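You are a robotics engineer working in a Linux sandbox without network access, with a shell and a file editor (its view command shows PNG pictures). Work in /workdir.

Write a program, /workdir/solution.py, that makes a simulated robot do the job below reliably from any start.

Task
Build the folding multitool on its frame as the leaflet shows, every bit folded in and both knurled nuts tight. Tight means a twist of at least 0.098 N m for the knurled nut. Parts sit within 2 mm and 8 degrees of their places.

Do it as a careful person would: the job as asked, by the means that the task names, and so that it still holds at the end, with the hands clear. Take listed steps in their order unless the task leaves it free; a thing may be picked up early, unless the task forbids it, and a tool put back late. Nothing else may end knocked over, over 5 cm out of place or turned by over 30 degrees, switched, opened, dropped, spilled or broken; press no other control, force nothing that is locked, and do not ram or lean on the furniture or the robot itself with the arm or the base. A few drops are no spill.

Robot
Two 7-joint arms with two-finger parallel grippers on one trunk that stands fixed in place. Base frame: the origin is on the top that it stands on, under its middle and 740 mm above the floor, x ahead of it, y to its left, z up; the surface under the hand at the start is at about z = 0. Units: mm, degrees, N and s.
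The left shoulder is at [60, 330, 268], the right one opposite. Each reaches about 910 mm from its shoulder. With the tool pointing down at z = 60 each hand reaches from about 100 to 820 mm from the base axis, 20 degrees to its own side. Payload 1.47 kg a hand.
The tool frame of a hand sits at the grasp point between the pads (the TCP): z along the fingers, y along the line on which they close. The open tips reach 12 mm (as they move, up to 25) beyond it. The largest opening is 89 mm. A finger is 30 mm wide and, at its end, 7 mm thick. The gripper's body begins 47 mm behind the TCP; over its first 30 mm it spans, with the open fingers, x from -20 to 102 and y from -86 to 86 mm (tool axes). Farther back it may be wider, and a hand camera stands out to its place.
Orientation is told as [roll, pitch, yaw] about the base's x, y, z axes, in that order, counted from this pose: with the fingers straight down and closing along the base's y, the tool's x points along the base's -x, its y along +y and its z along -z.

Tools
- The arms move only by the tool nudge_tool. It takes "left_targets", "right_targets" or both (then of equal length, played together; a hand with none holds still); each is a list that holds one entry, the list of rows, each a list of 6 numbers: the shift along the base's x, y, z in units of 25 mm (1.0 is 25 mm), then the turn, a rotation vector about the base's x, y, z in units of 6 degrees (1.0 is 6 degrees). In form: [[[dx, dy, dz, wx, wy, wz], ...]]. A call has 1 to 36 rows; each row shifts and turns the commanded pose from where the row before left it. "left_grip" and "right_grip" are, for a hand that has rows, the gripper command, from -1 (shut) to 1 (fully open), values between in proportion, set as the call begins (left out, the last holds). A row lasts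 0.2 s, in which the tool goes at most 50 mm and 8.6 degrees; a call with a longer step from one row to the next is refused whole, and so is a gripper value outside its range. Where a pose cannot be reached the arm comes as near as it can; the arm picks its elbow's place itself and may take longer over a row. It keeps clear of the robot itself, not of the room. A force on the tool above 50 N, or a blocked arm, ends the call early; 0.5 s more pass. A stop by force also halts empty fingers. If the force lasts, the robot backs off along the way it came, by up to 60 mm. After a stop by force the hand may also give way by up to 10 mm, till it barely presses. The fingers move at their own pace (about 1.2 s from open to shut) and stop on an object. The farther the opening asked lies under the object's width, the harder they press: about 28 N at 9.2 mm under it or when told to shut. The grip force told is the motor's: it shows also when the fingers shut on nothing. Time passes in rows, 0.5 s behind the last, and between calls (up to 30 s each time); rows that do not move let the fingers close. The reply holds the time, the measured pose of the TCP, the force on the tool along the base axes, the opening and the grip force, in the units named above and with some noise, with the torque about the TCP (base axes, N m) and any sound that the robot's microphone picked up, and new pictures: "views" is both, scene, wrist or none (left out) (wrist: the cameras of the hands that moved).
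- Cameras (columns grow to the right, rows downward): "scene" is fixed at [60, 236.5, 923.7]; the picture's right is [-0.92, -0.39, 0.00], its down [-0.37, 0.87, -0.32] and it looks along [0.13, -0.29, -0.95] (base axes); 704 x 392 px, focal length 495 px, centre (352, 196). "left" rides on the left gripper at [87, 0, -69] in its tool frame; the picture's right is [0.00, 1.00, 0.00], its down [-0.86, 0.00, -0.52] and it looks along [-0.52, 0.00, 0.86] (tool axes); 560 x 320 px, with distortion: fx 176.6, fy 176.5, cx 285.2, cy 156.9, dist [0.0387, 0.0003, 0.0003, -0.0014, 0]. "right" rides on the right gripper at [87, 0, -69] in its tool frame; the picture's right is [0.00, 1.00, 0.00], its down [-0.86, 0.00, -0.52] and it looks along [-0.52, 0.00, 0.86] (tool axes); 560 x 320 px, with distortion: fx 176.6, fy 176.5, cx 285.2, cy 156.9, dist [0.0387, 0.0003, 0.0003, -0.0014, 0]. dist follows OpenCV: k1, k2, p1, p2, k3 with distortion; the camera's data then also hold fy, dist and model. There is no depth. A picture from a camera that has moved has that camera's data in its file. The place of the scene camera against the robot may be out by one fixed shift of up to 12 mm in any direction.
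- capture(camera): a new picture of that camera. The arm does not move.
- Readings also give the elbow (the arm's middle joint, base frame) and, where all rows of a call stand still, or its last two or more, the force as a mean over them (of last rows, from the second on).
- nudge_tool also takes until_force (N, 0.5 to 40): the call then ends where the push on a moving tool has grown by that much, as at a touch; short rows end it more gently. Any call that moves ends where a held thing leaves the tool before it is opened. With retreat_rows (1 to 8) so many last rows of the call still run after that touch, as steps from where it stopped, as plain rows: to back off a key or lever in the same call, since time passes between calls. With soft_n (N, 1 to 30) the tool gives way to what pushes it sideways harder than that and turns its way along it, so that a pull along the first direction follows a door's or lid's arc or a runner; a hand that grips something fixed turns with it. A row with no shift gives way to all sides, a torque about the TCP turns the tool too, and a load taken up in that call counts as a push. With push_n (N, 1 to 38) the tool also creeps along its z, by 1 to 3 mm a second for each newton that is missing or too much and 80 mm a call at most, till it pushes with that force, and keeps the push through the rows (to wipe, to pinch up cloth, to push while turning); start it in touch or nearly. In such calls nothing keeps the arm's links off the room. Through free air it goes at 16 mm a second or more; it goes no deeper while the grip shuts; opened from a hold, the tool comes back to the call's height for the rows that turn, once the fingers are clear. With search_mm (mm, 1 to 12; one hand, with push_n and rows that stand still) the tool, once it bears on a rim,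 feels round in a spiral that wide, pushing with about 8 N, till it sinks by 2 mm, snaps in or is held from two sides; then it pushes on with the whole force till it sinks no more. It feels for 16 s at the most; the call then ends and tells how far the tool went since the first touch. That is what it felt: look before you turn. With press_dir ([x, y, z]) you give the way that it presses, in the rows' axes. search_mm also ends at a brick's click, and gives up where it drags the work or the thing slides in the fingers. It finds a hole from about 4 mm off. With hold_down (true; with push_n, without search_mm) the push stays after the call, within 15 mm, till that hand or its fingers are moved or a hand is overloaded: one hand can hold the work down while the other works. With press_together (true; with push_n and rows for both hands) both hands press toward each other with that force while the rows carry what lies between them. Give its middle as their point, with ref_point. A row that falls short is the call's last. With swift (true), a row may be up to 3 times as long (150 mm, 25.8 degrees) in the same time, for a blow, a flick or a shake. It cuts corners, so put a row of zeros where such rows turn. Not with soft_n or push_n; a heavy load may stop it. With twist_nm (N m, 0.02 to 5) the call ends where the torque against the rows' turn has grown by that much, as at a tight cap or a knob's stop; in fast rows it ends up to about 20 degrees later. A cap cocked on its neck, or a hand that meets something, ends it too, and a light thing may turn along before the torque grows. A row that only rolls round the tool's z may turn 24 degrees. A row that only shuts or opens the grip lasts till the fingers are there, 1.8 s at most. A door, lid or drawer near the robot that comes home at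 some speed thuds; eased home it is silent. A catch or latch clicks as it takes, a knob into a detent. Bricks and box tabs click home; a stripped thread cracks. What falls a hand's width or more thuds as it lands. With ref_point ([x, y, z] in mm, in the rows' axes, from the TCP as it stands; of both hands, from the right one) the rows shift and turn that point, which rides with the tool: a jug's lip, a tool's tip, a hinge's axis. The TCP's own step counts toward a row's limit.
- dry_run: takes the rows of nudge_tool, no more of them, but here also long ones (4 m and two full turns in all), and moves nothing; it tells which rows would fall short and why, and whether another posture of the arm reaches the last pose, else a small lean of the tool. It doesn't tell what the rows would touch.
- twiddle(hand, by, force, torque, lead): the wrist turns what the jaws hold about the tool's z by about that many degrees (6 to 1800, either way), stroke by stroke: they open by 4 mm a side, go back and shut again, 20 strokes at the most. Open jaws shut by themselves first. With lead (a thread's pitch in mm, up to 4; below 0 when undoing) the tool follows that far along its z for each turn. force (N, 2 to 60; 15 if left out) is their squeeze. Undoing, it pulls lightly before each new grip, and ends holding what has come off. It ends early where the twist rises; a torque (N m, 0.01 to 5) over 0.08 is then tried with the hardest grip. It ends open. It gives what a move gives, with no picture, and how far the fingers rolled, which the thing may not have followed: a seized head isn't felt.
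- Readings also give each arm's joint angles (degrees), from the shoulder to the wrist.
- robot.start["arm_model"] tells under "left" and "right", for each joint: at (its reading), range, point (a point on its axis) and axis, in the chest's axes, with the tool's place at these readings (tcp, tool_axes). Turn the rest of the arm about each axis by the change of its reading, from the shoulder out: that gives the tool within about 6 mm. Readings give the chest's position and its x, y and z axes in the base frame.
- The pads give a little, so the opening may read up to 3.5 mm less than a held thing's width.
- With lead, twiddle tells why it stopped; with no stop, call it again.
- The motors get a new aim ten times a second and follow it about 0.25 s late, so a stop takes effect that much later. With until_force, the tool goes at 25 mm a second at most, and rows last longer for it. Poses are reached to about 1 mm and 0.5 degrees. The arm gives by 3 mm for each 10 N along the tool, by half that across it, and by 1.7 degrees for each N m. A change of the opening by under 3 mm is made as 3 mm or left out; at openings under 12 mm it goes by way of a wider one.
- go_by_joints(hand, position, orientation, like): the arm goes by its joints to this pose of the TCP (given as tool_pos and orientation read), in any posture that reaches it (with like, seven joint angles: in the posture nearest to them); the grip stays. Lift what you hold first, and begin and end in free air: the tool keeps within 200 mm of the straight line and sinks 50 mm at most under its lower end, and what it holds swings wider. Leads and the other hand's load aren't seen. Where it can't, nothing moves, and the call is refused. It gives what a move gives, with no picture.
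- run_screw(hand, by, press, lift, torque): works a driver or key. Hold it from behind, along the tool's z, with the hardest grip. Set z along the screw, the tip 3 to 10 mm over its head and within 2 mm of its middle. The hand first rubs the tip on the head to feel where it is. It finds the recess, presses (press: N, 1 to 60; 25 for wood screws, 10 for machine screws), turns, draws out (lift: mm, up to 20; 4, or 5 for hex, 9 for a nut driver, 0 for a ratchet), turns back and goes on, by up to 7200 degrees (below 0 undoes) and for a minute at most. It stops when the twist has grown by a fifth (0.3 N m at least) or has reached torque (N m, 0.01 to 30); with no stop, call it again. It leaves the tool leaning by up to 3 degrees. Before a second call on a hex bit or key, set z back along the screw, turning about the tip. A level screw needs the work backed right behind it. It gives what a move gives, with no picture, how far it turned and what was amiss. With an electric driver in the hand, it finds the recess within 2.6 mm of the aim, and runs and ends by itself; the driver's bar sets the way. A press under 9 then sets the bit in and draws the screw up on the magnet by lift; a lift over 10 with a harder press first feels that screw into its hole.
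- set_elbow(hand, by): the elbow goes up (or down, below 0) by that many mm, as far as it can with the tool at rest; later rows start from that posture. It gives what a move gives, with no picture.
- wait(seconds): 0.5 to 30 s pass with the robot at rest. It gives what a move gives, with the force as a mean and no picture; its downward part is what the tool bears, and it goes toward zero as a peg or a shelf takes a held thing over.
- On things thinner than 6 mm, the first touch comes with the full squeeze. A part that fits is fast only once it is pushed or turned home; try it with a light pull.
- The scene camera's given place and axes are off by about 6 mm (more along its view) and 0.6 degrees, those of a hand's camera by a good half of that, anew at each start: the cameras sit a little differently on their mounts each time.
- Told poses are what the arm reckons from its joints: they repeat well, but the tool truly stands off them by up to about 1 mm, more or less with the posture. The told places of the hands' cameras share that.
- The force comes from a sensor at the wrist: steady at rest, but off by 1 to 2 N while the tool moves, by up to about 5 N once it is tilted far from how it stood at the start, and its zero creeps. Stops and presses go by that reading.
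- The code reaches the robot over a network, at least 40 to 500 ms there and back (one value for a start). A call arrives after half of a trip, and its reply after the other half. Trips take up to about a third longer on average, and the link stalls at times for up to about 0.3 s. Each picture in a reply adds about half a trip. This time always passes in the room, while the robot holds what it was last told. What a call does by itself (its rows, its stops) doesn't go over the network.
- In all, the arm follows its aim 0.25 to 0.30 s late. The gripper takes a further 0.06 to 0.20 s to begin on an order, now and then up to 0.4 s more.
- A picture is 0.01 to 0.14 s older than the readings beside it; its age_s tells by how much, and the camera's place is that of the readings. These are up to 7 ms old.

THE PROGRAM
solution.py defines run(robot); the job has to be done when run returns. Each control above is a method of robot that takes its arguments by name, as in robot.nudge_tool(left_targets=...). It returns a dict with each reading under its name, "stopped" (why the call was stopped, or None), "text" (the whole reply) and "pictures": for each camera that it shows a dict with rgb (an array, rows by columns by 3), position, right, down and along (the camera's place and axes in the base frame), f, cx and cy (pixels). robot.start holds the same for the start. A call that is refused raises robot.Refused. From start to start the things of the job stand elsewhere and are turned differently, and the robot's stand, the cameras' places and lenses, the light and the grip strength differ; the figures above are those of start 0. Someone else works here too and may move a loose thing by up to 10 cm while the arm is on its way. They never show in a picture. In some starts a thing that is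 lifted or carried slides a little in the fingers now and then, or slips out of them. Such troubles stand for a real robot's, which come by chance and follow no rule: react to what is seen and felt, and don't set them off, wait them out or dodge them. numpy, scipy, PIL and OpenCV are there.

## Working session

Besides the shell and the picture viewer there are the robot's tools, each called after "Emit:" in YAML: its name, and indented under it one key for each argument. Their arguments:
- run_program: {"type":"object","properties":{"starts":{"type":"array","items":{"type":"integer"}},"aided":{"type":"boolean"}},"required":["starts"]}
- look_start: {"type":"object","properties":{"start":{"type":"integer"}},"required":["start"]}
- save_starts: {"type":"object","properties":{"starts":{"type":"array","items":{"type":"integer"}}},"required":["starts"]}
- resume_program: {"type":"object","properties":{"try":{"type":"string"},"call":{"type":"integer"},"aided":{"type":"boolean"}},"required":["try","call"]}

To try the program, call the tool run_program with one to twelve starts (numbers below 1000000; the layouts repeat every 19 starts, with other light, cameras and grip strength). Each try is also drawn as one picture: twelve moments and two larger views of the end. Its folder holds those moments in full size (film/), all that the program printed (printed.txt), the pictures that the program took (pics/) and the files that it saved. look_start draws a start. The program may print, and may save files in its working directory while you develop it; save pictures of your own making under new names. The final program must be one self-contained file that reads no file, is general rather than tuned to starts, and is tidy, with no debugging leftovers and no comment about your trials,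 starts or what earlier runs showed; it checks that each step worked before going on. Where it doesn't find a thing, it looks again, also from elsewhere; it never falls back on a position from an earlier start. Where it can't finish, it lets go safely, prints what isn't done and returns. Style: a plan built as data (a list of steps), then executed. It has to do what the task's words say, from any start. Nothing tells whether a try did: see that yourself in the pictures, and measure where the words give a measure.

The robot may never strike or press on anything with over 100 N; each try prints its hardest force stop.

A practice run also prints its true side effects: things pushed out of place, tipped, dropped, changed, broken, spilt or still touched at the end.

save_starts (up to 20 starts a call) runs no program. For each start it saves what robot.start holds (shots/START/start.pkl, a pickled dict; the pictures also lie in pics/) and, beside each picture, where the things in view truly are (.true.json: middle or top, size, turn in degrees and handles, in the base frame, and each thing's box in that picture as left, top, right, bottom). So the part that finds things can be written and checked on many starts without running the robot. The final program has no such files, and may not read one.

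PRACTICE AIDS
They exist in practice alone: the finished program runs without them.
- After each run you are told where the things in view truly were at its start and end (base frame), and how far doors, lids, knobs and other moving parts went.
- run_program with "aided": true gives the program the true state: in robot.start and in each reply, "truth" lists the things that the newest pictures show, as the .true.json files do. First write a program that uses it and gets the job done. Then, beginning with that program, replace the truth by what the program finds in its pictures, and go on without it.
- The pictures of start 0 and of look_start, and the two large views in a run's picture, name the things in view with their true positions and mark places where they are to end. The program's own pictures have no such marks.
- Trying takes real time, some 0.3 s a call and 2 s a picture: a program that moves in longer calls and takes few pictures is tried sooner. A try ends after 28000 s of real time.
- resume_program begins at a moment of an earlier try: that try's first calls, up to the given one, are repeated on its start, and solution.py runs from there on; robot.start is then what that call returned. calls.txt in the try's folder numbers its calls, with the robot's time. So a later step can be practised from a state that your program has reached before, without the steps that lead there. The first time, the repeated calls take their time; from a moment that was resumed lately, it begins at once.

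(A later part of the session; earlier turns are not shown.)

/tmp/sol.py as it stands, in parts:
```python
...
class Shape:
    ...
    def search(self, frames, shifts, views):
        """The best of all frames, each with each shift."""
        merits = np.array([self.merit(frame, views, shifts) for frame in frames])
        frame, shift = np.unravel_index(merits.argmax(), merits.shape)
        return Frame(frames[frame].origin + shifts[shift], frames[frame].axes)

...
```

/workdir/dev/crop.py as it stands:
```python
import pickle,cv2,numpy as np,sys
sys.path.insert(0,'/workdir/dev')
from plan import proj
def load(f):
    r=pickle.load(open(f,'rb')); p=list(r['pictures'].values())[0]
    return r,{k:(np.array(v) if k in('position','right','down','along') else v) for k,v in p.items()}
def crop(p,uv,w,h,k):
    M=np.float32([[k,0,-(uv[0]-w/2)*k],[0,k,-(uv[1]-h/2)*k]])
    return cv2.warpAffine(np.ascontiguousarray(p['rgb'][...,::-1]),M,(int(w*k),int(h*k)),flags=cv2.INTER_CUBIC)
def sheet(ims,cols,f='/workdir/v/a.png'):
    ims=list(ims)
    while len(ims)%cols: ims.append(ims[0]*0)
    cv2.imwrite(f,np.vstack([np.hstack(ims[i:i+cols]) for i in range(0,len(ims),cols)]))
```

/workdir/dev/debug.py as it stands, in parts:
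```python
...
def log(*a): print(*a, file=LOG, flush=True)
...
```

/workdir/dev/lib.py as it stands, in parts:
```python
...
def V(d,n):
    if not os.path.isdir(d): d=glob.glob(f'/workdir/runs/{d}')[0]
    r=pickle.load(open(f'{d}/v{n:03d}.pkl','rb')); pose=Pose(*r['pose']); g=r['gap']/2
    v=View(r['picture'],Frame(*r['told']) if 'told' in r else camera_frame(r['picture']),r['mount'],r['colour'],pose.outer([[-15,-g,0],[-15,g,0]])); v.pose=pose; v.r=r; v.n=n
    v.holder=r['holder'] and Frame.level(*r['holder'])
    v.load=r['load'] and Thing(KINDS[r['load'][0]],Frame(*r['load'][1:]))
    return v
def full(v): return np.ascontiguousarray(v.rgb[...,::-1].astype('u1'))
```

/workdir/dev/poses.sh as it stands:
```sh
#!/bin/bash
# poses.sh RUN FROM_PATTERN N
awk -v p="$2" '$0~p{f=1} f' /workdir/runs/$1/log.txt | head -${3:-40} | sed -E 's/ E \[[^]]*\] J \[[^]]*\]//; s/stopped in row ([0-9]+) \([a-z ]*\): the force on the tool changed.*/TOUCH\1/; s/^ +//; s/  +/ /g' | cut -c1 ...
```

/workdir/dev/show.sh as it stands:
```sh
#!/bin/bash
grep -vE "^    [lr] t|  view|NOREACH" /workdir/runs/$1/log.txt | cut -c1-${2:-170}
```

```bash
cd /workdir && cat > dev/t_a.py <<'E'
from lib import *
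a=V('027_start10',39); b=V('027_start10',40)
cv2.imwrite('v/a.png',np.vstack([cv2.resize(full(v),None,fx=2,fy=2,interpolation=cv2.INTER_CUBIC) for v in (a,b)]))
for t in a.r['truth']: print(t['name'],t['centre'],t['yaw'],t['tilt'])
E
python3 dev/t_a.py; dev/show.sh 027_start10 | head -40
```

```text
blue hex bit [261.0, 106.0, 32.0] -88.0 0
brass spacer [195.0, -15.0, 24.0] -90.0 0
green star bit [272.0, 167.0, 12.0] -16.0 0
brass spacer [195.0, -60.0, 24.0] -90.0 0
red hex bit [195.0, 313.0, 24.0] -90.0 0
brass spacer [195.0, -105.0, 24.0] -90.0 0
purple cross bit [360.0, 214.0, 24.0] -90.0 0
brass spacer [260.0, 58.0, 32.0] -89.0 0
orange hex bit [250.0, 314.0, 24.0] -90.0 0
brass spacer [243.0, -60.0, 24.0] -90.0 0
black side plate [355.0, -65.0, 23.0] -90.0 0
knurled nut [415.0, -139.0, 14.0] 129.0 0
knurled nut [224.0, -145.0, 14.0] -23.0 0
multitool frame [260.0, 95.0, 45.0] -90.0 0
multitool job board [285.0, 95.0, 14.0] -90.0 0
multitool leaflet [538.0, 100.0, 133.0] -90.0 0
== withdraw
== get_bearings
CAL right [-0.08  2.46  8.18 -0.2  -0.03  0.05] [260.32  95.2   29.  ] y89.9 t0.0
CAL left [ 0.63 -0.38  1.27 -0.22 -0.31  0.1 ] [259.4   95.28  29.  ] y90.0 t0.0
STOCK [('blue', 0.92, 305, 340), ('gree', 0.7, 248, 242), ('red ', 0.87, 192, 340), ('purp', 0.82, 359, 242), ('oran', 0.85, 248, 340), ('spac', 0.85, 195, -60), ('spac',
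== thread blue bit 1 0
GRASP left [305.12 340.82  14.5 ] 90 lean 0 gap 25 cost 0.5 True
MEAS blue bit 0 True 1.86 [304.51 339.77  26.  ] y-90.1 t0.0 [25, 26] TRUE [305.0, 314.0, 24.0] y-90.0 t0
GRASP left [304.51 339.77  20.5 ] 90 lean 0 gap 25 cost -2.5 True
POST 1 [259.67 132.53  65.  ] off [0.28 0.25] merit 0.94 27
SEAT blue bit [0.35 0.   5.2 ] diff [-0.75 -0.4   0.  ] yaw -1.6 merit 0.64 27 TRUEDIFF [ 0.  -0.7 -0.4] t1
ON blue bit miss [ 0.3  -0.49 -4.7 ]
EASE [0.06 0.01] dt 2 True
LETGO blue bit foot 30.7 F [0.1, 0.1, -0.1]
== straighten blue bit 1
SKEW 1.6 t0 28 TRUE [261.0, 106.0, 32.0] y-88.0 t0
== thread spacer -1 0
GRASP left [242.77 -14.48  14.5 ] 90 lean 0 gap 23 cost 2.0 True
MEAS spacer 0 True 1.88 [242.52 -14.4   26.  ] y0.0 t0.0 [29, 30] TRUE [243.0, -15.0, 24.0] y-90.0 t0
GRASP left [242.52 -14.4   20.5 ] 90 lean 0 gap 23 cost -1.0 True
POST -1 [259.3   58.89  65.  ] off [-0.09  0.61] merit 0.94 31
SEAT spacer [-0.36  0.    5.6 ] diff [-1.6  -0.43 -0.  ] yaw 0.0 merit 0.51 31 TRUEDIFF [ 0.  -0.2  0.1] t0
ON spacer miss [ 0.18 -0.3  -5.3 ]
EASE [ 0.01 -0.01] dt 2 True
LETGO spacer foot 30.8 F [0.0, 0.3, 0.0]
== thread green bit -1 1
GRASP left [248.58 236.21  14.5 ] 90 lean 0 gap 25 cost 2.2 True
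MEAS green bit 0 True 1.76 [249.19 239.61  26.  ] y-89.9 t0.0 [32, 33] TRUE [250.0, 213.0, 24.0] y-90.0 t0
GRASP left [249.2  233.61  20.5 ] 90 lean 0 gap 25 cost -0.8 True
TROUBLE the green bit slipped out of the fingers
== recover the green bit slipped out of the fingers
STOCK [('gree', 0.82, 247, 171)]
== thread green bit -1 1
GRASP left [241.88 173.68  14.5 ] 160 lean 0 gap 20 cost 64.7 True
MEAS green bit 0 True 1.79 [246.32 174.12  14.  ] y-15.7 t0.0 [39, 40] TRUE [272.0, 167.0, 12.0] y-16.0 t0
GRASP left [246.32 174.12  10.2 ] 164 lean 0 gap 20 cost 62.5 True
TROUBLE the left arm was stopped: stopped in row 4 (left hand): the force on the tool passed its limit at 50 N (the readings are from after the stop); the commanded pose 
== recover the left arm was stopped: stopped in row 4 (left hand): the force on the tool passed its limit at 50 N (the readings are from after the stop); the commanded po
== thread green bit -1 1
GRASP left [246.32 174.12  10.2 ] 164 lean 0 gap 20 cost 65.5 True
```

View /workdir/v/a.png

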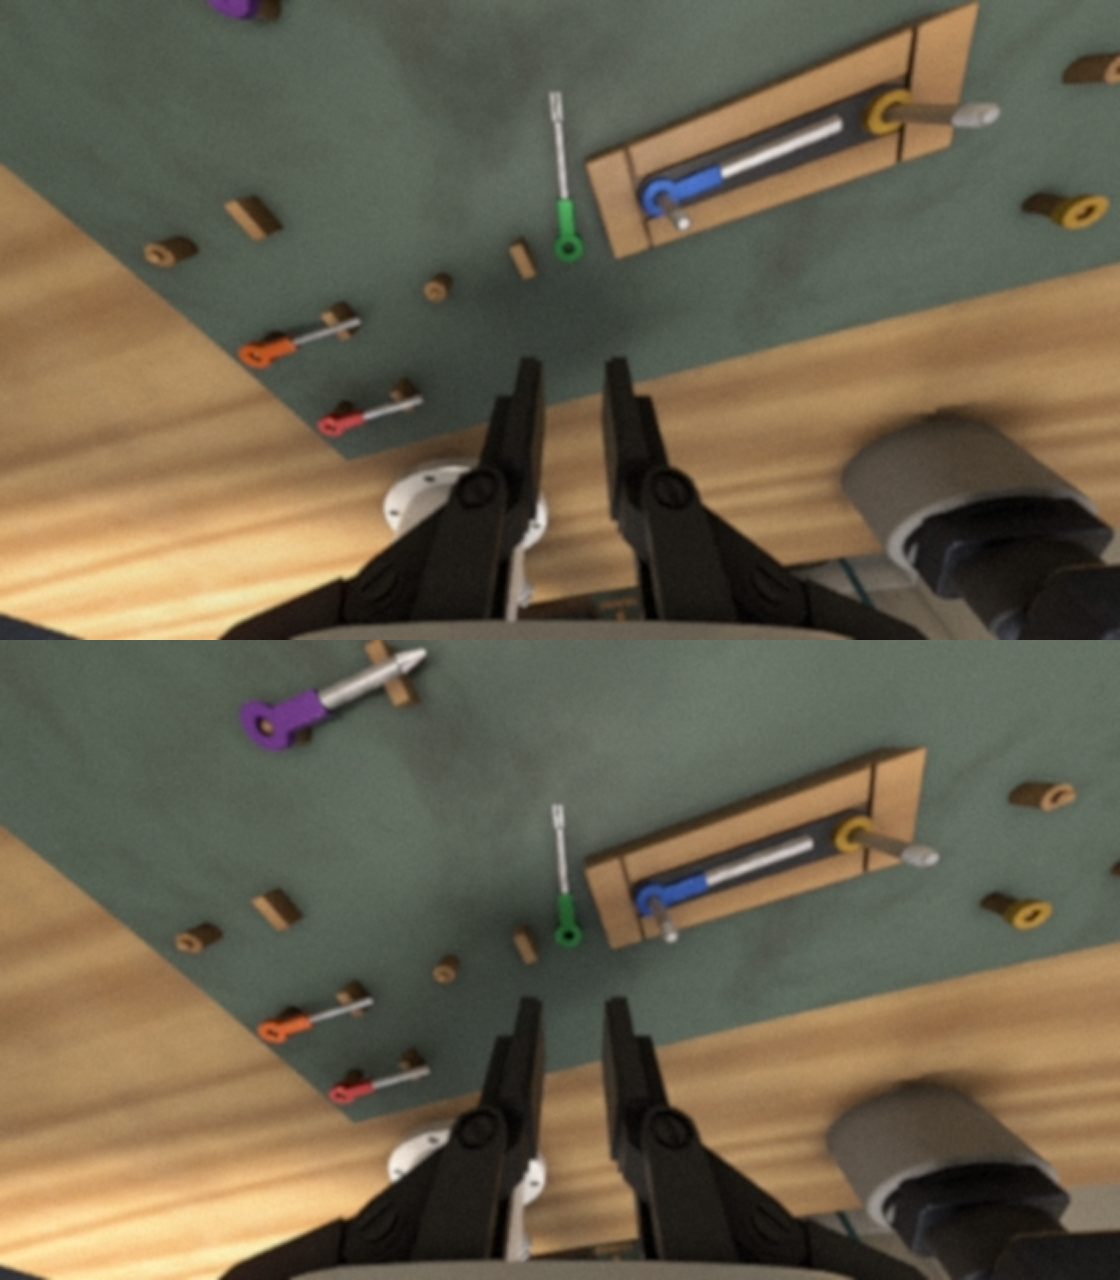

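```bash
cd /workdir && for s in 6 11 17; do echo "#### $s"; awk '/== pick_and_lay/{f=1} f' runs/027_start$s/log.txt | grep -vE "^    [lr] t|  view" | awk '/NOREACH/{n++; if(n>3) next} !/NOREACH/{n=0} {print}' | head -32 | cut -c1-260; done
```

```text
#### 6
== pick_and_lay
GRASP right [232.    42.61   9.8 ] -60 lean 0 gap 27 cost 17.4 False
MEAS nut 0 True 1.77 [231.32  42.36  19.5 ] y0.0 t0.0 [65, 66] TRUE [231.0, 42.0, 14.0] y29.0 t0
GRASP right [231.32  42.36  10.5 ] -60 lean 0 gap 27 cost 0.8 True
LETGO nut foot 9.8 F [0.4, -0.3, -0.1]
== pick_and_lay
  NOREACH left 3 [ 181. -265.    6.] 0 left hand would fall short: row 6, 7 (row 6: the arm would meet the other arm; short by 12.0 mm and 2.0 degrees; no clear posture reaches the last pose from here; it does with the tool turned by [-15.0, 0.0, 0.0] degrees 
  NOREACH left 5 [ 181. -265.    6.] 0 left hand would fall short: row 10, 11 (row 10: the arm would meet the robot's body; short by 8.0 mm and 0.0 degrees; no clear posture reaches the last pose from here; it does with the tool turned by [-15.0, 0.0, 0.0] deg
  NOREACH left 5 [ 181. -265.    6.] 0 left hand would fall short: row 10, 11 (row 10: the arm would meet the robot's body; short by 8.0 mm and 0.0 degrees; no clear posture reaches the last pose from here; it does with the tool turned by [-15.0, 0.0, 0.0] deg
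GRASP left [ 181.5  -265.49    6.  ] 180 lean 0 gap 27 cost 7.8 True
  NOREACH left 3 [  94. -266.   76.] 180 left hand would fall short: row 6 (row 6: the arm would meet the other arm; short by 75.0 mm and 5.0 degrees; no clear posture reaches the last pose from here)
  NOREACH left 5 [  94. -266.   76.] 180 left hand would fall short: row 9 (row 9: the arm would meet the other arm; short by 59.0 mm and 0.0 degrees; no clear posture reaches the last pose from here)
  NOREACH left 5 [  94. -266.   76.] 180 left hand would fall short: row 9 (row 9: the arm would meet the other arm; short by 58.0 mm and 0.0 degrees; no clear posture reaches the last pose from here)
MEAS nut 1 True 1.94 [ 178.66 -268.76   10.5 ] y0.0 t0.0 [67, 68] TRUE [178.0, -268.0, 5.0] y71.0 t180
  NOREACH left 3 [ 187. -269.   13.] 180 left hand would fall short: row 2, 3, 4 (row 2: the arm would meet the other arm; short by 7.0 mm and 19.0 degrees; no clear posture reaches the last pose from here)
  NOREACH left 5 [ 187. -269.   13.] 180 left hand would fall short: row 8, 9, 10 (row 8: the arm would meet the other arm; short by 17.0 mm and 0.0 degrees; no clear posture reaches the last pose from here)
  NOREACH left 5 [ 187. -269.   13.] 180 left hand would fall short: row 6, 7, 8 (row 6: the arm would meet the other arm; short by 37.0 mm and 0.0 degrees; no clear posture reaches the last pose from here)
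GRASP left [ 182.89 -276.06   13.09] 120 lean 55 gap 22 cost 12.6 False
MEAS nut 1 True 1.91 [ 178.66 -268.64   10.5 ] y0.0 t0.0 [69, 70] TRUE [178.0, -268.0, 5.0] y71.0 t180
GRASP left [ 182.89 -275.93   13.09] 120 lean 55 gap 22 cost 9.6 False
TROUBLE the left arm fell short of its aim
== recover the left arm fell short of its aim
== pick_and_lay
  NOREACH left 3 [ 185. -275.   13.] 135 left hand would fall short: row 2, 3 (row 2: the arm would meet the robot's body; short by 7.0 mm and 7.0 degrees; no clear posture reaches the last pose from here; it does with the tool turned by [-24.0, -6.0, -17.0] d
  NOREACH left 5 [ 185. -275.   13.] 135 left hand would fall short: row 5, 6, 7 (row 5: the arm would meet the robot's body; short by 48.0 mm and 0.0 degrees; no clear posture reaches the last pose from here; it does with the tool turned by [-24.0, -6.0, -17.
  NOREACH left 3 [ 183. -276.   13.] 120 left hand would fall short: row 3 (row 3: the arm would meet the robot's body; short by 12.0 mm and 0.0 degrees; no clear posture reaches the last pose from here; it does with the tool turned by [-13.0, -7.0, 0.0] degre
GRASP right [ 170.23 -268.65   13.09] 0 lean 55 gap 27 cost 13.2 False
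  NOREACH right 3 [ 179. -269.   76.] 0 right hand would fall short: row 2 (row 2: the arm would meet the robot's body; short by 41.0 mm and 0.0 degrees; no clear posture reaches the last pose from here; it does with the tool turned by [-15.0, 0.0, 0.0] degree
  NOREACH right 5 [ 179. -269.   76.] 0 right hand would fall short: row 8 (row 8: the arm would meet the robot's body; short by 20.0 mm and 0.0 degrees; no clear posture reaches the last pose from here; it does with the tool turned by [-15.0, 0.0, 0.0] degree
  NOREACH right 5 [ 179. -269.   76.] 0 right hand would fall short: row 10 (row 10: the arm would meet the robot's body; short by 21.0 mm and 0.0 degrees; no clear posture reaches the last pose from here; it does with the tool turned by [-15.0, 0.0, 0.0] degr
TROUBLE the right arm finds no way to [ 179. -269.   76.]
== recover the right arm finds no way to [ 179. -269.   76.]
#### 11
== pick_and_lay
GRASP right [236.07 -87.3    9.8 ] -90 lean 0 gap 27 cost 17.9 False
MEAS nut 0 True 1.84 [236.14 -85.81  19.5 ] y0.0 t0.0 [65, 66] TRUE [236.0, -86.0, 14.0] y-76.0 t0
GRASP right [236.14 -85.81  10.5 ] -90 lean 0 gap 27 cost 0.2 True
LETGO nut foot 10.0 F [-0.2, 0.2, -0.3]
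== pick_and_lay
  NOREACH left 3 [ 154. -329.    6.] 90 left hand would fall short: row 7, 8 (row 7: the arm would meet the robot's body; short by 59.0 mm and 3.0 degrees; no clear posture reaches the last pose from here)
  NOREACH left 5 [ 154. -329.    6.] 90 left hand would fall short: row 8, 9 (row 8: the arm would meet the robot's body; short by 53.0 mm and 0.0 degrees; no clear posture reaches the last pose from here)
  NOREACH left 5 [ 154. -329.    6.] 90 left hand would fall short: row 8, 9 (row 8: the arm would meet the robot's body; short by 53.0 mm and 0.0 degrees; no clear posture reaches the last pose from here)
GRASP right [ 158.4  -328.58    7.01] -180 lean 24 gap 27 cost 41.4 False
MEAS nut 0 True 1.85 [ 149.98 -332.56   10.5 ] y0.0 t0.0 [67, 68] TRUE [150.0, -332.0, 5.0] y1.0 t0
  NOREACH left 3 [ 150. -333.    2.] 90 left hand would fall short: row 6, 7, 8 (row 6: the arm would meet the other arm; short by 15.0 mm and 1.0 degrees; no clear posture reaches the last pose from here)
  NOREACH left 5 [ 150. -333.    2.] 90 left hand would fall short: row 8, 9, 10 (row 8: the arm would meet the other arm; short by 4.0 mm and 0.0 degrees; no clear posture reaches the last pose from here)
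  NOREACH left 5 [ 150. -333.    2.] 90 left hand would fall short: row 8, 9 (row 8: the arm would meet the other arm; short by 97.0 mm and 0.0 degrees; no clear posture reaches the last pose from here)
TROUBLE the nut lies out of reach
== recover the nut lies out of reach
== pick_and_lay
STOCK [('nut', 0.84, 154, -328), ('nut', 0.83, 350, -3)]
  NOREACH left 3 [ 155. -328.    6.] 90 left hand would fall short: row 5, 6, 7 (row 5: the arm would meet the other arm; short by 4.0 mm and 0.0 degrees; no clear posture reaches the last pose from here)
  NOREACH left 5 [ 155. -328.    6.] 90 left hand would fall short: row 8, 9 (row 8: the arm would meet the other arm; short by 88.0 mm and 0.0 degrees; no clear posture reaches the last pose from here)
  NOREACH left 5 [ 155. -328.    6.] 90 left hand would fall short: row 8, 9 (row 8: the arm would meet the other arm; short by 90.0 mm and 0.0 degrees; no clear posture reaches the last pose from here)
GRASP right [ 154.11 -328.3     7.03] -180 lean 24 gap 27 cost 35.5 False
  NOREACH right 3 [ 154. -328.   76.] -180 right hand would fall short: row 5, 6 (row 5: the arm would meet the robot's body; short by 4.0 mm and 10.0 degrees; no clear posture reaches the last pose from here)
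  NOREACH right 5 [ 154. -328.   76.] -180 right hand would fall short: row 11, 12 (row 11: the arm would meet the robot's body; short by 9.0 mm and 0.0 degrees; no clear posture reaches the last pose from here)
  NOREACH right 5 [ 154. -328.   76.] -180 right hand would fall short: row 13, 14 (row 13: the arm would meet the robot's body; short by 23.0 mm and 0.0 degrees; no clear posture reaches the last pose from here)
TROUBLE the right arm finds no way to [ 154. -328.   76.]
== recover the right arm finds no way to [ 154. -328.   76.]
== pick_and_lay
  NOREACH left 3 [ 155. -328.    6.] 90 left hand would fall short: row 7, 8 (row 7: the arm would meet the other arm; short by 100.0 mm and 6.0 degrees; no clear posture reaches the last pose from here)
  NOREACH left 5 [ 155. -328.    6.] 90 left hand would fall short: row 8, 9 (row 8: the arm would meet the other arm; short by 71.0 mm and 0.0 degrees; no clear posture reaches the last pose from here)
  NOREACH left 5 [ 155. -328.    6.] 90 left hand would fall short: row 8, 9 (row 8: the arm would meet the other arm; short by 72.0 mm and 0.0 degrees; no clear posture reaches the last pose from here)
GRASP left [ 154.11 -328.3     7.03] 180 lean 24 gap 27 cost 40.3 False
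#### 17
== pick_and_lay
GRASP right [ 261.05 -228.05   22.09] -90 lean 55 gap 27 cost 9.6 False
MEAS nut 0 True 1.81 [ 261.02 -236.93   19.5 ] y0.0 t0.0 [73, 74] TRUE [261.0, -237.0, 14.0] y61.0 t0
GRASP right [ 261.02 -236.93   10.5 ] -90 lean 0 gap 27 cost -1.6 True
LETGO nut foot 9.5 F [0.3, 0.7, 0.0]
== pick_and_lay
  NOREACH left 3 [  33. -194.    6.] 90 left hand would fall short: row 6, 7 (row 6: the arm would meet the other arm; short by 47.0 mm and 3.0 degrees; no clear posture reaches the last pose from here; it does with the tool turned by [-21.0, -21.0, 0.0] degre
  NOREACH left 5 [  33. -194.    6.] 90 left hand would fall short: row 8, 9 (row 8: the arm would meet the other arm; short by 61.0 mm and 0.0 degrees; no clear posture reaches the last pose from here; it does with the tool turned by [-21.0, -21.0, 0.0] degre
  NOREACH left 5 [  33. -194.    6.] 90 left hand would fall short: row 8, 9 (row 8: the arm would meet the other arm; short by 81.0 mm and 0.0 degrees; no clear posture reaches the last pose from here; it does with the tool turned by [-21.0, -21.0, 0.0] degre
GRASP right [  33.41 -194.49    6.07] -90 lean 16 gap 27 cost 23.4 False
MEAS nut 0 True 1.83 [  25.78 -198.48   10.5 ] y0.0 t0.0 [75, 76] TRUE [25.0, -199.0, 5.0] y-126.0 t0
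  NOREACH left 3 [  26. -198.    2.] 90 left hand would fall short: row 6, 7 (row 6: the arm would meet the other arm; short by 53.0 mm and 3.0 degrees; no clear posture reaches the last pose from here; it does with the tool turned by [-21.0, -21.0, 0.0] degre
  NOREACH left 5 [  26. -198.    2.] 90 left hand would fall short: row 8, 9 (row 8: the arm would meet the other arm; short by 69.0 mm and 0.0 degrees; no clear posture reaches the last pose from here; it does with the tool turned by [-21.0, -21.0, 0.0] degre
  NOREACH left 5 [  26. -198.    2.] 90 left hand would fall short: row 8, 9 (row 8: the arm would meet the other arm; short by 92.0 mm and 0.0 degrees; no clear posture reaches the last pose from here; it does with the tool turned by [-21.0, -21.0, 0.0] degre
GRASP right [  25.91 -198.99    6.2 ] -90 lean 16 gap 27 cost 29.6 False
TROUBLE what was taken for the nut does not lift
== recover what was taken for the nut does not lift
TROUBLE the right arm was stopped: stopped in row 2 (right hand): the held thing left the tool; the commanded pose is now the measured one
== pick_and_lay
STOCK [('nut', 0.9, 351, -53), ('nut', 0.56, 34, -202)]
GRASP left [351.24 -53.68   9.8 ] 135 lean 0 gap 27 cost 18.4 False
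MEAS nut 0 True 1.82 [351.45 -54.01  19.5 ] y0.0 t0.0 [82, 83] TRUE [351.0, -54.0, 14.0] y17.0 t0
GRASP left [351.45 -54.01  10.5 ] 135 lean 0 gap 27 cost 1.8 True
LETGO nut foot 10.6 F [0.6, -1.3, 0.1]
```

```bash
cd /workdir && ls shots | tr '\n' ' '; echo; python3 - <<'E'
import json,glob,numpy as np
for s in range(19):
    fs=glob.glob(f'shots/{s}/pics/*.true.json')
    seen={}
    for f in fs:
        d=json.load(open(f))
        d=d if isinstance(d,list) else d.get('things',d)
        for t in d:
            if 'nut' in t['name'] or 'frame' in t['name']: seen[(t['name'][:9],tuple(t['centre']))]=t.get('tilt')
    out=[]
    for (n,c),t in seen.items():
        d=min(np.hypot(c[0]-x,c[1]-y) for x,y in ((0,0),(60,330),(60,-330)))
        out.append(f"{n[-3:]}{[int(x) for x in c]} t{t}"+(f" d{d:.0f}" if 'kn' in n else ''))
    print(s,*out,sep=' | ')
E
n=$(grep -n "does not lift" runs/027_start17/log.txt | head -1 | cut -d: -f1); sed -n "$((n-12)),$((n+4))p" runs/027_start17/log.txt | cut -c1-230 | grep -v NOREACH
```

```text
0 1 10 11 12 13 14 15 16 17 18 2 3 4 5 6 7 8 9 
0 | d n[119, 100, 5] t0 d155 | d n[406, -182, 14] t0 d376 | ool[260, -5, 45] t0
1 | d n[158, -186, 5] t0 d174 | d n[436, -109, 14] t0 d436 | ool[310, -5, 45] t0
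2 | d n[461, 45, 14] t0 d463 | d n[205, -31, 14] t0 d207 | ool[310, 45, 45] t0
3 | d n[218, 86, 14] t0 d234 | d n[115, -81, 5] t0 d141 | ool[260, 45, 45] t0
4 | d n[176, 40, 5] t180 d180 | d n[432, -294, 14] t0 d374 | ool[310, -55, 45] t0
5 | d n[407, -216, 14] t0 d365 | d n[201, 61, 14] t0 d210 | ool[310, -5, 45] t0
6 | d n[231, 42, 14] t0 d235 | d n[178, -268, 5] t180 d133 | ool[310, -5, 45] t0
7 | d n[389, -395, 5] t0 d335 | d n[218, 0, 14] t0 d218 | ool[260, -55, 45] t0
8 | d n[310, -135, 14] t0 d317 | d n[292, -206, 14] t0 d263 | ool[310, -5, 45] t0
9 | d n[118, -175, 5] t0 d165 | d n[8, -117, 5] t0 d117 | ool[260, -55, 45] t0
10 | d n[415, -139, 14] t0 d403 | d n[224, -145, 14] t0 d247 | ool[260, 95, 45] t0
11 | d n[150, -332, 5] t0 d90 | d n[236, -86, 14] t0 d251 | ool[260, -5, 45] t0
12 | d n[194, -226, 14] t0 d170 | d n[299, -110, 14] t0 d319 | ool[260, -55, 45] t0
13 | d n[442, -145, 14] t0 d424 | d n[168, -220, 5] t0 d154 | ool[310, 95, 45] t0
14 | d n[293, -201, 14] t0 d266 | d n[308, 23, 14] t0 d309 | ool[260, -55, 45] t0
15 | d n[371, -212, 14] t0 d333 | d n[244, -311, 5] t0 d185 | ool[260, 45, 45] t0
16 | d n[397, -27, 14] t0 d398 | d n[412, 88, 14] t0 d421 | ool[310, 45, 45] t0
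17 | d n[25, -199, 5] t0 d136 | d n[261, -237, 14] t0 d221 | ool[260, -55, 45] t0
18 | d n[196, -79, 14] t0 d211 | d n[392, -248, 14] t0 d342 | ool[260, -55, 45] t0
GRASP right [  25.91 -198.99    6.2 ] -90 lean 16 gap 27 cost 29.6 False
    r t895 [308.6 -72.4  96.9] -134.9 [-0.1  0.2] F [0.4, 0.5, 0.1] M [-0.14, 0.06, 0.0] g 27.6 0.0 E [41, -322, 565] J [28, -12, 18, 148, 6, 44, -3] 
    r t897 [300.4  -0.   81.6] -95.3 [-13.4  -3.6] F [0.4, 0.6, -0.1] M [-0.16, 0.06, -0.03] g 27.6 0.1 E [117, -265, 553] J [33, 7, 27, 130, -16, 55, -14] 
    r t900 [  26.3 -196.8   81.1] -89.6 [-15.4  -4.1] F [0.1, 0.6, -0.2] M [-0.16, 0.03, -0.01] g 27.6 0.1 E [-32, -531, 468] J [74, -56, 36, 173, 26, 76, -10] 
    r t901 [  26.4 -196.6   81.1] -89.6 [-15.4  -4.1] F [0.1, 0.6, -0.4] M [-0.17, 0.02, -0.01] g 27.6 0.0 E [40, -521, 495] J [89, -50, 18, 174, 13, 71, 3] 
    r t903 [  24.7 -196.6   16.9] -89.6 [-15.5  -4.1] F [0.2, 0.5, -0.1] M [-0.13, 0.04, -0.01] g 27.6 0.0 E [38, -453, 538] J [89, -34, 23, 179, 17, 51, 3] 
    r t904 [  25.4 -197.2   13.6] -89.6 [-15.4  -4.1] F [0.2, 0.9, -0.3] M [-0.22, 0.04, -0.02] g 27.6 0.1 E [37, -449, 540] J [89, -33, 23, 179, 17, 49, 3] 
    r t906 [  26.6 -198.4    6.3] -89.6 [-15.4  -4.1] F [0.3, 0.7, -0.1] M [-0.16, 0.05, -0.02] g 27.6 0.1 E [37, -438, 544] J [89, -31, 23, 180, 17, 47, 3] 
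    r t908 [  26.6 -197.5    8.8] -89.6 [-15.5  -4.3] F [1.2, -0.4, 7.7] M [-0.26, -0.07, -0.01] g 12.4 27.6 E [37, -441, 543] J [89, -31, 23, 179, 17, 48, 3] 
    r t909 [  25.8 -197.6   10.1] -89.6 [-15.4  -4.1] F [0.2, 0.8, 0.7] M [-0.21, 0.01, -0.01] g 0.0 21.6 E [37, -443, 542] J [89, -32, 23, 179, 17, 48, 3] stopped in row 2 (right hand): the held thing left the tool; the commanded
TROUBLE what was taken for the nut does not lift
== recover what was taken for the nut does not lift
    r t910 [  25.9 -197.6   10.9] -89.6 [-15.4  -4.1] F [0.3, 0.8, -0.5] M [-0.2, 0.05, -0.03] g 0.0 22.5 E [37, -445, 542] J [89, -32, 23, 179, 17, 48, 3] stopped in row 2 (right hand): the held thing left the tool; the commanded
TROUBLE the right arm was stopped: stopped in row 2 (right hand): the held thing left the tool; the commanded pose is now the measured one
== pick_and_lay
```

```bash
cd /workdir && for d in runs/027_* runs/026_*; do awk -v d=${d#runs/} '/^== /{st=$0} /^GRASP/{g=$0} /^GRASP/&&($0!~/lean 0/||$0~/False/){print d, st, "|", $0}' $d/log.txt; done | sed -E 's/ +/ /g' | awk '{k=$0; if(k!=p) print; p=k}' | cut -c1-130 | awk '{c[$1]++; if(c[$1]<=7) print}'; echo; for d in runs/027_*; do echo -n "$d "; python3 - $d <<'E'
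import sys,re
L=[l for l in open(sys.argv[1]+'/log.txt') if l.startswith('    ') and ' E [' in l]
E=[[int(x) for x in re.search(r' E \[([^]]*)\]',l).group(1).split(',')] for l in L]
print('max|y| elbow',max(abs(e[1]) for e in E),'min z',min(e[2] for e in E),'min x',min(e[0] for e in E), 'T',L[-1].split()[1])
E
done
```

```text
027_start1 == pick_and_lay | GRASP right [ 438.04 -107.19 9.8 ] -90 lean 0 gap 27 cost 17.2 False
027_start11 == pick_and_lay | GRASP right [236.07 -87.3 9.8 ] -90 lean 0 gap 27 cost 17.9 False
027_start11 == pick_and_lay | GRASP right [ 158.4 -328.58 7.01] -180 lean 24 gap 27 cost 41.4 False
027_start11 == pick_and_lay | GRASP right [ 154.11 -328.3 7.03] -180 lean 24 gap 27 cost 35.5 False
027_start11 == pick_and_lay | GRASP left [ 154.11 -328.3 7.03] 180 lean 24 gap 27 cost 40.3 False
027_start11 == pick_and_lay | GRASP right [ 164.93 -328.28 5.02] -180 lean 16 gap 27 cost 48.2 False
027_start11 == pick_and_lay | GRASP right [350.93 -3.57 9.8 ] -135 lean 0 gap 27 cost 18.9 False
027_start12 == pick_and_lay | GRASP right [ 299.06 -110.14 9.8 ] -180 lean 0 gap 27 cost 17.8 False
027_start16 == pick_and_lay | GRASP left [413.8 88.48 9.8 ] 90 lean 0 gap 27 cost 18.1 False
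027_start16 == pick_and_lay | GRASP left [398.13 -25.33 9.8 ] 90 lean 0 gap 27 cost 17.7 False
027_start17 == pick_and_lay | GRASP right [ 261.05 -228.05 22.09] -90 lean 55 gap 27 cost 9.6 False
027_start17 == pick_and_lay | GRASP right [ 33.41 -194.49 6.07] -90 lean 16 gap 27 cost 23.4 False
027_start17 == pick_and_lay | GRASP right [ 25.91 -198.99 6.2 ] -90 lean 16 gap 27 cost 29.6 False
027_start17 == pick_and_lay | GRASP left [351.24 -53.68 9.8 ] 135 lean 0 gap 27 cost 18.4 False
027_start18 == pick_and_lay | GRASP right [195.43 -78.85 9.8 ] -15 lean 0 gap 27 cost 16.9 False
027_start18 == pick_and_lay | GRASP right [ 393.23 -247.89 9.8 ] -90 lean 0 gap 27 cost 16.2 False
027_start2 == pick_and_lay | GRASP right [205.52 -31.27 9.8 ] -90 lean 0 gap 27 cost 16.1 False
027_start2 == pick_and_lay | GRASP right [463.52 43.73 9.8 ] -120 lean 0 gap 27 cost 18.8 False
027_start6 == pick_and_lay | GRASP right [232. 42.61 9.8 ] -60 lean 0 gap 27 cost 17.4 False
027_start6 == pick_and_lay | GRASP left [ 182.89 -276.06 13.09] 120 lean 55 gap 22 cost 12.6 False
027_start6 == pick_and_lay | GRASP left [ 182.89 -275.93 13.09] 120 lean 55 gap 22 cost 9.6 False
027_start6 == pick_and_lay | GRASP right [ 170.23 -268.65 13.09] 0 lean 55 gap 27 cost 13.2 False
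027_start6 == pick_and_lay | GRASP right [ 170.23 -268.65 13.09] 0 lean 55 gap 27 cost 12.2 False
027_start8 == pick_and_lay | GRASP right [ 292.74 -207.16 9.8 ] -90 lean 0 gap 27 cost 15.4 False
027_start9 == pick_and_lay | GRASP right [ 117.96 -174.57 3.45] -105 lean 9 gap 27 cost 21.4 False
026_start0 == start_nut -1 | GRASP right [ 405.01 -181.22 9.8 ] -90 lean 0 gap 27 cost 17.6 False
026_start1 == start_nut 1 | GRASP right [ 437.11 -107.6 9.8 ] -90 lean 0 gap 27 cost 17.2 False
026_start14 == start_nut 1 | GRASP right [308.2 23.26 9.8 ] -90 lean 0 gap 27 cost 17.1 False
026_start14 == start_nut 1 | GRASP left [311.87 15.93 22.09] 120 lean 55 gap 27 cost 17.5 False
026_start14 == start_nut -1 | GRASP right [ 292.36 -200.33 9.8 ] -150 lean 0 gap 27 cost 17.5 False
026_start5 == start_nut 1 | GRASP left [199.93 61.35 9.8 ] 90 lean 0 gap 27 cost 16.8 False
026_start5 == start_nut -1 | GRASP right [ 407.69 -214.28 9.8 ] -75 lean 0 gap 27 cost 19.1 False

runs/027_start1 max|y| elbow 565 min z 406 min x -133 T t1206
runs/027_start10 max|y| elbow 506 min z 470 min x -133 T t454
runs/027_start11 max|y| elbow 543 min z 429 min x -173 T t1024
runs/027_start12 max|y| elbow 525 min z 462 min x -134 T t837
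runs/027_start15 max|y| elbow 533 min z 442 min x -131 T t700
runs/027_start16 max|y| elbow 460 min z 363 min x -135 T t1115
runs/027_start17 max|y| elbow 553 min z 433 min x -134 T t961
runs/027_start18 max|y| elbow 527 min z 462 min x -136 T t982
runs/027_start2 max|y| elbow 482 min z 369 min x -134 T t797
runs/027_start6 max|y| elbow 483 min z 464 min x -134 T t887
runs/027_start8 max|y| elbow 452 min z 461 min x -134 T t1051
runs/027_start9 max|y| elbow 508 min z 464 min x -134 T t969
```

```bash
cd /workdir && for s in 16 12 17 1; do echo "#### $s"; dev/show.sh 027_start$s 200 | grep -B9 -A1 "^TROUBLE.*\(onto\|jams\)" | grep -v "^GRASP\|^MEAS" | head -24 | sed -E 's/ +/ /g' | cut -c1-150; done
```

```text
#### 16
POST -1 [310.25 9.13 65. ] off [0.33 1.06] merit 0.83 53
SEAT spacer [-0.52 0. 5.8 ] diff [ 0.37 0.35 -0. ] yaw -0.0 merit 0.64 53 TRUEDIFF [-0.2 -0. 0.3] t0
POST -1 [310.72 9.44 65. ] off [0.8 1.37] merit 0.80 54
SEAT spacer [-0.52 0. 5.8 ] diff [ 0.42 0.36 -0. ] yaw 0.0 merit 0.63 54 TRUEDIFF [-0.3 -0.5 -0. ] t0
POST -1 [310.41 9.9 65. ] off [0.49 1.84] merit 0.82 55
SEAT spacer [-0.52 0. 5.8 ] diff [0.46 0.23 0. ] yaw 0.0 merit 0.65 55 TRUEDIFF [ 0.8 0.4 -0.2] t0
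TROUBLE the spacer does not go onto the post
== recover the spacer does not go onto the post
--
POST 1 [310.52 83.11 65. ] off [0.7 1.04] merit 0.80 65
SEAT spacer [0.07 0. 5.6 ] diff [0.11 0.3 0. ] yaw 0.0 merit 0.70 65 TRUEDIFF [-0.1 -0.1 -0.1] t1
POST 1 [310.75 83.74 65. ] off [0.93 1.67] merit 0.82 66
SEAT spacer [0.07 0. 5.6 ] diff [0.18 0.3 0. ] yaw 0.0 merit 0.68 66 TRUEDIFF [ 0. -0.3 0.1] t1
POST 1 [310.76 83.52 65. ] off [0.95 1.45] merit 0.83 67
SEAT spacer [0.07 0. 5.6 ] diff [ 0.18 0.34 -0. ] yaw 0.0 merit 0.67 67 TRUEDIFF [-0.2 -0.1 -0.2] t1
TROUBLE the spacer does not go onto the post
== recover the spacer does not go onto the post
--
POST 1 [310.69 83.93 65. ] off [0.88 1.87] merit 0.85 70
SEAT spacer [0.34 0. 3.6 ] diff [ 0.55 0.36 -0. ] yaw 0.0 merit 0.70 70 TRUEDIFF [ 0.5 0.2 -0.3] t0
POST 1 [310.84 83.5 65. ] off [1.02 1.43] merit 0.83 71
SEAT spacer [0.34 0. 3.6 ] diff [0.58 0.4 0. ] yaw -0.0 merit 0.69 71 TRUEDIFF [ 0.6 -0. -0. ] t0
POST 1 [310.85 83.81 65. ] off [1.03 1.74] merit 0.81 72
SEAT spacer [0.34 0. 3.6 ] diff [ 0.59 0.4 -0. ] yaw 0.0 merit 0.70 72 TRUEDIFF [0.7 0.2 0.2] t0
#### 12
POST 1 [260.18 -16.48 65. ] off [0.19 1.77] merit 0.80 38
SEAT spacer [0.37 0. 6.2 ] diff [ 0.22 -0.29 -0. ] yaw -0.0 merit 0.64 38 TRUEDIFF [ 0.4 -0. 0.4] t1
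POST 1 [260.25 -16.52 65. ] off [0.26 1.73] merit 0.82 39
SEAT spacer [0.37 0. 6.2 ] diff [ 0.25 -0.27 -0. ] yaw -0.0 merit 0.63 39 TRUEDIFF [ 0.3 -0.4 0.4] t1
POST 1 [259.86 -16.41 65. ] off [-0.13 1.85] merit 0.79 40
SEAT spacer [0.37 0. 6.2 ] diff [ 0.28 -0.21 0. ] yaw -0.0 merit 0.65 40 TRUEDIFF [-0.5 0.4 -0.2] t1
TROUBLE the spacer does not go onto the post
== recover the spacer does not go onto the post
#### 17
POST -1 [260.47 -92.38 65. ] off [-0.31 -0.49] merit 0.72 34
SEAT green bit [0.14 0. 5.7 ] diff [-0.22 0.47 -0. ] yaw 0.7 merit 0.68 34 TRUEDIFF [ 0.8 -0.4 0.1] t0
POST -1 [260.66 -92.26 65. ] off [-0.11 -0.38] merit 0.73 35
SEAT green bit [0.14 0. 5.7 ] diff [-0.24 0.55 -0. ] yaw 0.9 merit 0.67 35 TRUEDIFF [ 0.4 0.1 -0.1] t0
POST -1 [260.3 -92.37 65. ] off [-0.48 -0.49] merit 0.75 36
SEAT green bit [0.14 0. 5.7 ] diff [-0.2 0.05 -0. ] yaw -2.6 merit 0.63 36 TRUEDIFF [ 0.6 -0.7 0.6] t0
TROUBLE the green bit does not go onto the post
== recover the green bit does not go onto the post
#### 1
== thread plate 0 5
POST 1 [309.49 32.74 65. ] off [-0.38 0.64] merit 0.90 84
SEAT plate [-0.17 0. 4.8 ] diff [-1.5 -0.09 -0. ] yaw -0.2 merit 0.48 84 TRUEDIFF [ 0.3 -0.2 0.2] t0
POST -1 [310.73 -41.8 65. ] off [0.76 0.1 ] merit 0.93 85
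SEAT plate [-0.17 0. 4.8 ] diff [-2.13 -0.37 -0. ] yaw -0.5 merit 0.41 85 TRUEDIFF [-0.4 -0.4 -2.6] t0
ON plate miss [ 0.2 0.38 -3.9 ]
TROUBLE the plate jams on the post
== recover the plate jams on the post
```

```bash
cd /workdir && dev/poses.sh 027_start12 "^SEAT spacer.* 38 TRUE" 42 135 | grep -v "^SEARCH"; echo ....; dev/poses.sh 027_start16 "^SEAT spacer.* 65 TRUE" 18 135| grep -v "^SEARCH";  echo ....; dev/poses.sh 027_start17 "^SEAT green.* 34 TRUE" 18 135| grep -v "^SEARCH"
```

```text
SEAT spacer [0.37 0. 6.2 ] diff [ 0.22 -0.29 -0. ] yaw -0.0 merit 0.64 38 TRUEDIFF [ 0.4 -0. 0.4] t1
r t311 [260. -15.6 75.7] -89.7 [0. 0.] F [-0.3, -0.7, -0.4] M [0.11, -0.05, -0.02] g 12.0 28.2 
r t312 [259.9 -16.3 69.6] -89.7 [0. 0.] F [-0.5, -0.7, -0.1] M [0.12, -0.08, -0.01] g 12.0 28.0 
r t314 [259.9 -16.4 69.6] -89.8 [0. 0.] F [-0.5, -0.6, -0.1] M [0.09, -0.08, -0.02] g 12.0 27.6 
r t315 [260.5 -15.9 66.2] -89.8 [0. 0.] F [0.1, -0.7, -0.3] M [0.1, 0.0, -0.02] g 12.0 27.6 
r t317 [260.6 -15.7 63.6] -89.8 [-0. 0.1] F [-0.3, -1.0, 0.6] M [0.15, -0.05, -0.01] g 12.0 28.0 TOUCH6
r t318 [260.8 -15.4 63.5] -89.8 [ 0.1 -0.1] F [-0.3, -1.9, 6.0] M [0.09, -0.02, -0.01] g 12.0 27.9 
r t320 [260.2 -15.9 65.7] -89.8 [0. 0.] F [-0.5, -0.6, -0.2] M [0.1, -0.07, -0.02] g 12.0 27.6 
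r t321 [260.8 -15.2 68.3] -89.7 [0. 0.] F [-0.6, -0.2, -0.2] M [0.03, -0.09, -0.02] g 12.0 28.4 
r t322 [ 260.4 -105.6 75.9] -89.8 [0. 0.] F [-0.3, -0.1, -0.3] M [0.02, -0.04, -0.02] g 12.0 28.0 
r t324 [ 260.4 -105.3 75.9] -89.8 [0. 0.] F [-0.2, -0.6, -0.2] M [0.09, -0.03, -0.02] g 12.0 27.8 
view 39
POST 1 [260.25 -16.52 65. ] off [0.26 1.73] merit 0.82 39
SEAT spacer [0.37 0. 6.2 ] diff [ 0.25 -0.27 -0. ] yaw -0.0 merit 0.63 39 TRUEDIFF [ 0.3 -0.4 0.4] t1
r t326 [260. -16. 75.6] -89.7 [0. 0.] F [-0.1, -0.5, -0.4] M [0.08, -0.02, 0.0] g 12.0 27.5 
r t327 [260.4 -15.9 69.9] -89.8 [0. 0.] F [-0.4, -0.9, -0.6] M [0.13, -0.06, -0.01] g 12.0 28.0 
r t328 [260.3 -16. 69.8] -89.8 [0. 0.] F [-0.2, -0.6, -0.5] M [0.1, -0.04, -0.01] g 12.0 27.9 
r t330 [260.5 -16.2 66.2] -89.8 [0. 0.] F [-0.6, -0.6, -0.5] M [0.09, -0.09, 0.0] g 12.0 27.7 
r t332 [260.7 -16.2 63.7] -89.8 [-0. 0.1] F [-0.6, -0.7, -0.1] M [0.08, -0.08, -0.01] g 12.0 28.1 TOUCH7
r t333 [260.9 -15.9 63.6] -89.8 [ 0.1 -0.1] F [-0.6, -1.8, 5.9] M [0.05, -0.04, -0.01] g 12.0 28.0 
r t334 [260. -16.6 64.5] -89.8 [0. 0.] F [0.0, -0.6, -0.4] M [0.09, -0.01, -0.01] g 12.0 28.0 
r t335 [260.8 -15.8 68.6] -89.8 [0. 0.] F [-0.6, -0.6, -0.6] M [0.1, -0.09, -0.01] g 12.0 27.7 
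r t337 [ 260.7 -105. 76.5] -89.7 [0.2 0. ] F [-0.3, -0.7, -0.7] M [0.12, -0.04, 0.0] g 12.0 28.4 
r t338 [ 260.6 -105.1 76.5] -89.7 [0.2 0. ] F [-0.3, -0.7, -0.6] M [0.12, -0.03, 0.0] g 12.0 28.3 
view 40
POST 1 [259.86 -16.41 65. ] off [-0.13 1.85] merit 0.79 40
SEAT spacer [0.37 0. 6.2 ] diff [ 0.28 -0.21 0. ] yaw -0.0 merit 0.65 40 TRUEDIFF [-0.5 0.4 -0.2] t1
r t340 [260.7 -15.8 76. ] -89.7 [0.2 0. ] F [0.1, -0.3, -0.4] M [0.06, 0.01, -0.02] g 12.0 28.2 
r t341 [260. -16.5 70.3] -89.7 [0.2 0. ] F [-0.5, -1.0, -0.6] M [0.15, -0.06, -0.01] g 12.0 27.9 
r t343 [260.1 -16.5 70.3] -89.7 [0.2 0. ] F [-0.5, -0.9, -0.2] M [0.14, -0.07, -0.01] g 12.0 28.4 
r t344 [260.3 -16.2 65.9] -89.7 [0.2 0. ] F [-0.3, -0.7, -0.4] M [0.11, -0.03, 0.0] g 12.0 27.7 
r t346 [260.2 -16. 66.8] -89.7 [0.2 0. ] F [-0.3, -0.4, -0.5] M [0.06, -0.04, -0.01] g 12.0 27.8 
r t348 [260.3 -16.4 63.2] -89.7 [0.1 0. ] F [-0.5, -1.9, 0.3] M [0.12, -0.04, -0.02] g 12.0 27.9 TOUCH7
r t349 [260.3 -15.5 63.1] -89.7 [ 0.2 -0.1] F [-0.5, -3.1, 5.4] M [0.08, -0.05, -0.01] g 12.0 27.7 
r t351 [260.2 -16. 65.4] -89.7 [0.2 0. ] F [-0.2, -0.6, -0.7] M [0.1, -0.03, -0.02] g 12.0 28.0 
r t352 [260. -16.1 67.5] -89.7 [0.2 0. ] F [-0.2, -0.9, -0.8] M [0.13, -0.02, -0.02] g 12.0 27.7 
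TROUBLE the spacer does not go onto the post
== recover the spacer does not go onto the post
r t353 [260.2 -15.5 74.3] -89.7 [0.2 0. ] F [-0.6, -0.8, -0.3] M [0.12, -0.1, -0.02] g 12.0 28.3 
r t354 [259.9 -15.4 76.3] -89.7 [0.2 0. ] F [-0.4, -1.1, -0.7] M [0.16, -0.06, -0.02] g 12.0 27.8 
r t356 [350.6 -54.7 75.9] -134.7 [-0.1 -0. ] F [-0.6, -0.5, -0.2] M [0.07, -0.1, -0.01] g 12.0 27.7 
r t358 [349.8 -54.8 18.3] -135.1 [-0.1 0. ] F [-0.3, -0.6, 0.0] M [0.1, -0.05, -0.03] g 12.0 28.1 
....
SEAT spacer [0.07 0. 5.6 ] diff [0.11 0.3 0. ] yaw 0.0 merit 0.70 65 TRUEDIFF [-0.1 -0.1 -0.1] t1
r t670 [310. 83.3 75.8] -89.9 [-0.1 0.1] F [0.3, -0.4, 0.3] M [0.08, 0.04, 0.0] g 12.2 26.9 
r t671 [310. 83. 71.] -89.9 [-0. 0.1] F [0.4, -0.7, -0.1] M [0.12, 0.05, 0.0] g 12.2 26.5 
r t672 [309.9 83. 70.9] -89.9 [-0.1 0.1] F [0.5, -0.8, 0.0] M [0.14, 0.06, 0.0] g 12.2 26.8 
r t674 [311. 83.2 66.2] -89.9 [-0.1 0.1] F [0.6, -0.4, -0.1] M [0.07, 0.07, 0.0] g 12.2 27.0 
r t676 [310.8 83.1 66.7] -89.9 [-0.1 0.1] F [0.7, -0.4, 0.3] M [0.08, 0.08, 0.01] g 12.2 27.0 
r t678 [310.4 83. 64.1] -89.9 [-0.1 0.1] F [0.3, -0.9, 0.5] M [0.07, 0.06, 0.0] g 12.2 26.6 TOUCH8
r t679 [311.2 83.8 64.1] -89.9 [0. 0.] F [-0.3, -2.6, 5.8] M [0.06, 0.1, -0.01] g 12.2 27.0 
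r t680 [310.3 83. 65.8] -89.9 [-0.1 0.1] F [0.7, -0.5, -0.1] M [0.1, 0.09, -0.01] g 12.2 26.2 
r t681 [310.8 84.4 68.9] -89.9 [ 0.1 -0.4] F [0.5, -0.3, -0.3] M [0.07, 0.06, 0.0] g 12.2 27.2 
r t683 [310.3 -5.6 75.7] -90.3 [0. 0.] F [0.8, -0.6, 0.1] M [0.11, 0.1, 0.0] g 12.2 26.9 
r t684 [310.3 -4.9 76.8] -89.8 [0. 0.] F [0.7, -0.7, 0.0] M [0.13, 0.09, 0.0] g 12.2 26.6 
view 66
POST 1 [310.75 83.74 65. ] off [0.93 1.67] merit 0.82 66
SEAT spacer [0.07 0. 5.6 ] diff [0.18 0.3 0. ] yaw 0.0 merit 0.68 66 TRUEDIFF [ 0. -0.3 0.1] t1
r t686 [310.9 83.7 76.6] -89.8 [0. 0.] F [0.6, -0.8, -0.1] M [0.13, 0.08, 0.0] g 12.2 26.7 
r t687 [310.8 84.1 70.6] -89.8 [0. 0.] F [1.0, -0.6, 0.0] M [0.12, 0.13, 0.0] g 12.2 27.2 
r t688 [310.8 84.1 70.8] -89.8 [0. 0.] F [0.9, -0.7, 0.0] M [0.13, 0.13, -0.01] g 12.2 26.9 
....
SEAT green bit [0.14 0. 5.7 ] diff [-0.22 0.47 -0. ] yaw 0.7 merit 0.68 34 TRUEDIFF [ 0.8 -0.4 0.1] t0
l t242 [261. -92.4 75.8] 269.7 [0.3 0.2] F [0.0, -0.1, 0.5] M [0.02, 0.02, 0.01] g 13.6 27.6 
l t243 [261.1 -92.1 70.3] 269.7 [-0. -0.1] F [0.1, 0.0, 0.4] M [0.01, 0.02, 0.01] g 13.6 27.6 
l t244 [261.3 -92.3 70.3] 269.7 [ 0.1 -0.1] F [0.2, -0.1, 0.3] M [0.01, 0.03, 0.0] g 13.6 27.9 
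l t246 [261.5 -92.7 67.1] 269.7 [ 0.1 -0.1] F [0.1, 0.0, 0.8] M [0.0, 0.03, 0.01] g 13.6 27.5 
l t247 [260.3 -92.4 66.9] 269.7 [-0. -0.1] F [0.1, 0.0, 0.6] M [0.0, 0.04, 0.0] g 13.6 27.8 
l t250 [260.6 -92.4 64.1] 269.7 [ 0.1 -0.1] F [0.0, 0.5, 1.4] M [0.03, 0.05, 0.01] g 13.6 27.9 TOUCH8
l t251 [260.7 -92.8 64.1] 269.7 [-0. -0.1] F [-0.2, 1.8, 6.6] M [0.05, 0.06, 0.01] g 13.6 27.8 
l t252 [260.4 -92.1 65.8] 269.7 [ 0.1 -0.1] F [0.3, -0.2, 0.6] M [0.02, 0.07, 0.01] g 13.6 27.9 
l t253 [260.9 -92.2 68.9] 269.7 [ 0.1 -0.1] F [0.2, -0.1, 0.6] M [0.01, 0.05, 0.01] g 13.6 28.2 
l t255 [ 260.5 -179.2 75.9] 269.7 [-0.2 0.3] F [0.2, 0.0, 0.5] M [-0.02, 0.04, 0.0] g 13.6 28.0 
l t256 [ 260.4 -179. 76. ] 269.7 [-0.2 0.3] F [0.2, 0.1, 0.5] M [-0.03, 0.04, 0.0] g 13.6 28.0 
view 35
POST -1 [260.66 -92.26 65. ] off [-0.11 -0.38] merit 0.73 35
SEAT green bit [0.14 0. 5.7 ] diff [-0.24 0.55 -0. ] yaw 0.9 merit 0.67 35 TRUEDIFF [ 0.4 0.1 -0.1] t0
l t258 [260.8 -92.3 75.7] 269.2 [-0.3 0.2] F [0.1, -0.2, 0.4] M [0.02, 0.03, 0.01] g 13.6 28.4 
l t259 [260.8 -92.3 70.1] 269.2 [-0.3 0.2] F [0.2, -0.1, 0.4] M [0.01, 0.06, 0.01] g 13.6 27.7 
l t260 [260.8 -92.3 70.3] 269.2 [-0.3 0.2] F [0.2, 0.0, 0.5] M [0.0, 0.06, 0.01] g 13.6 28.1 
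```

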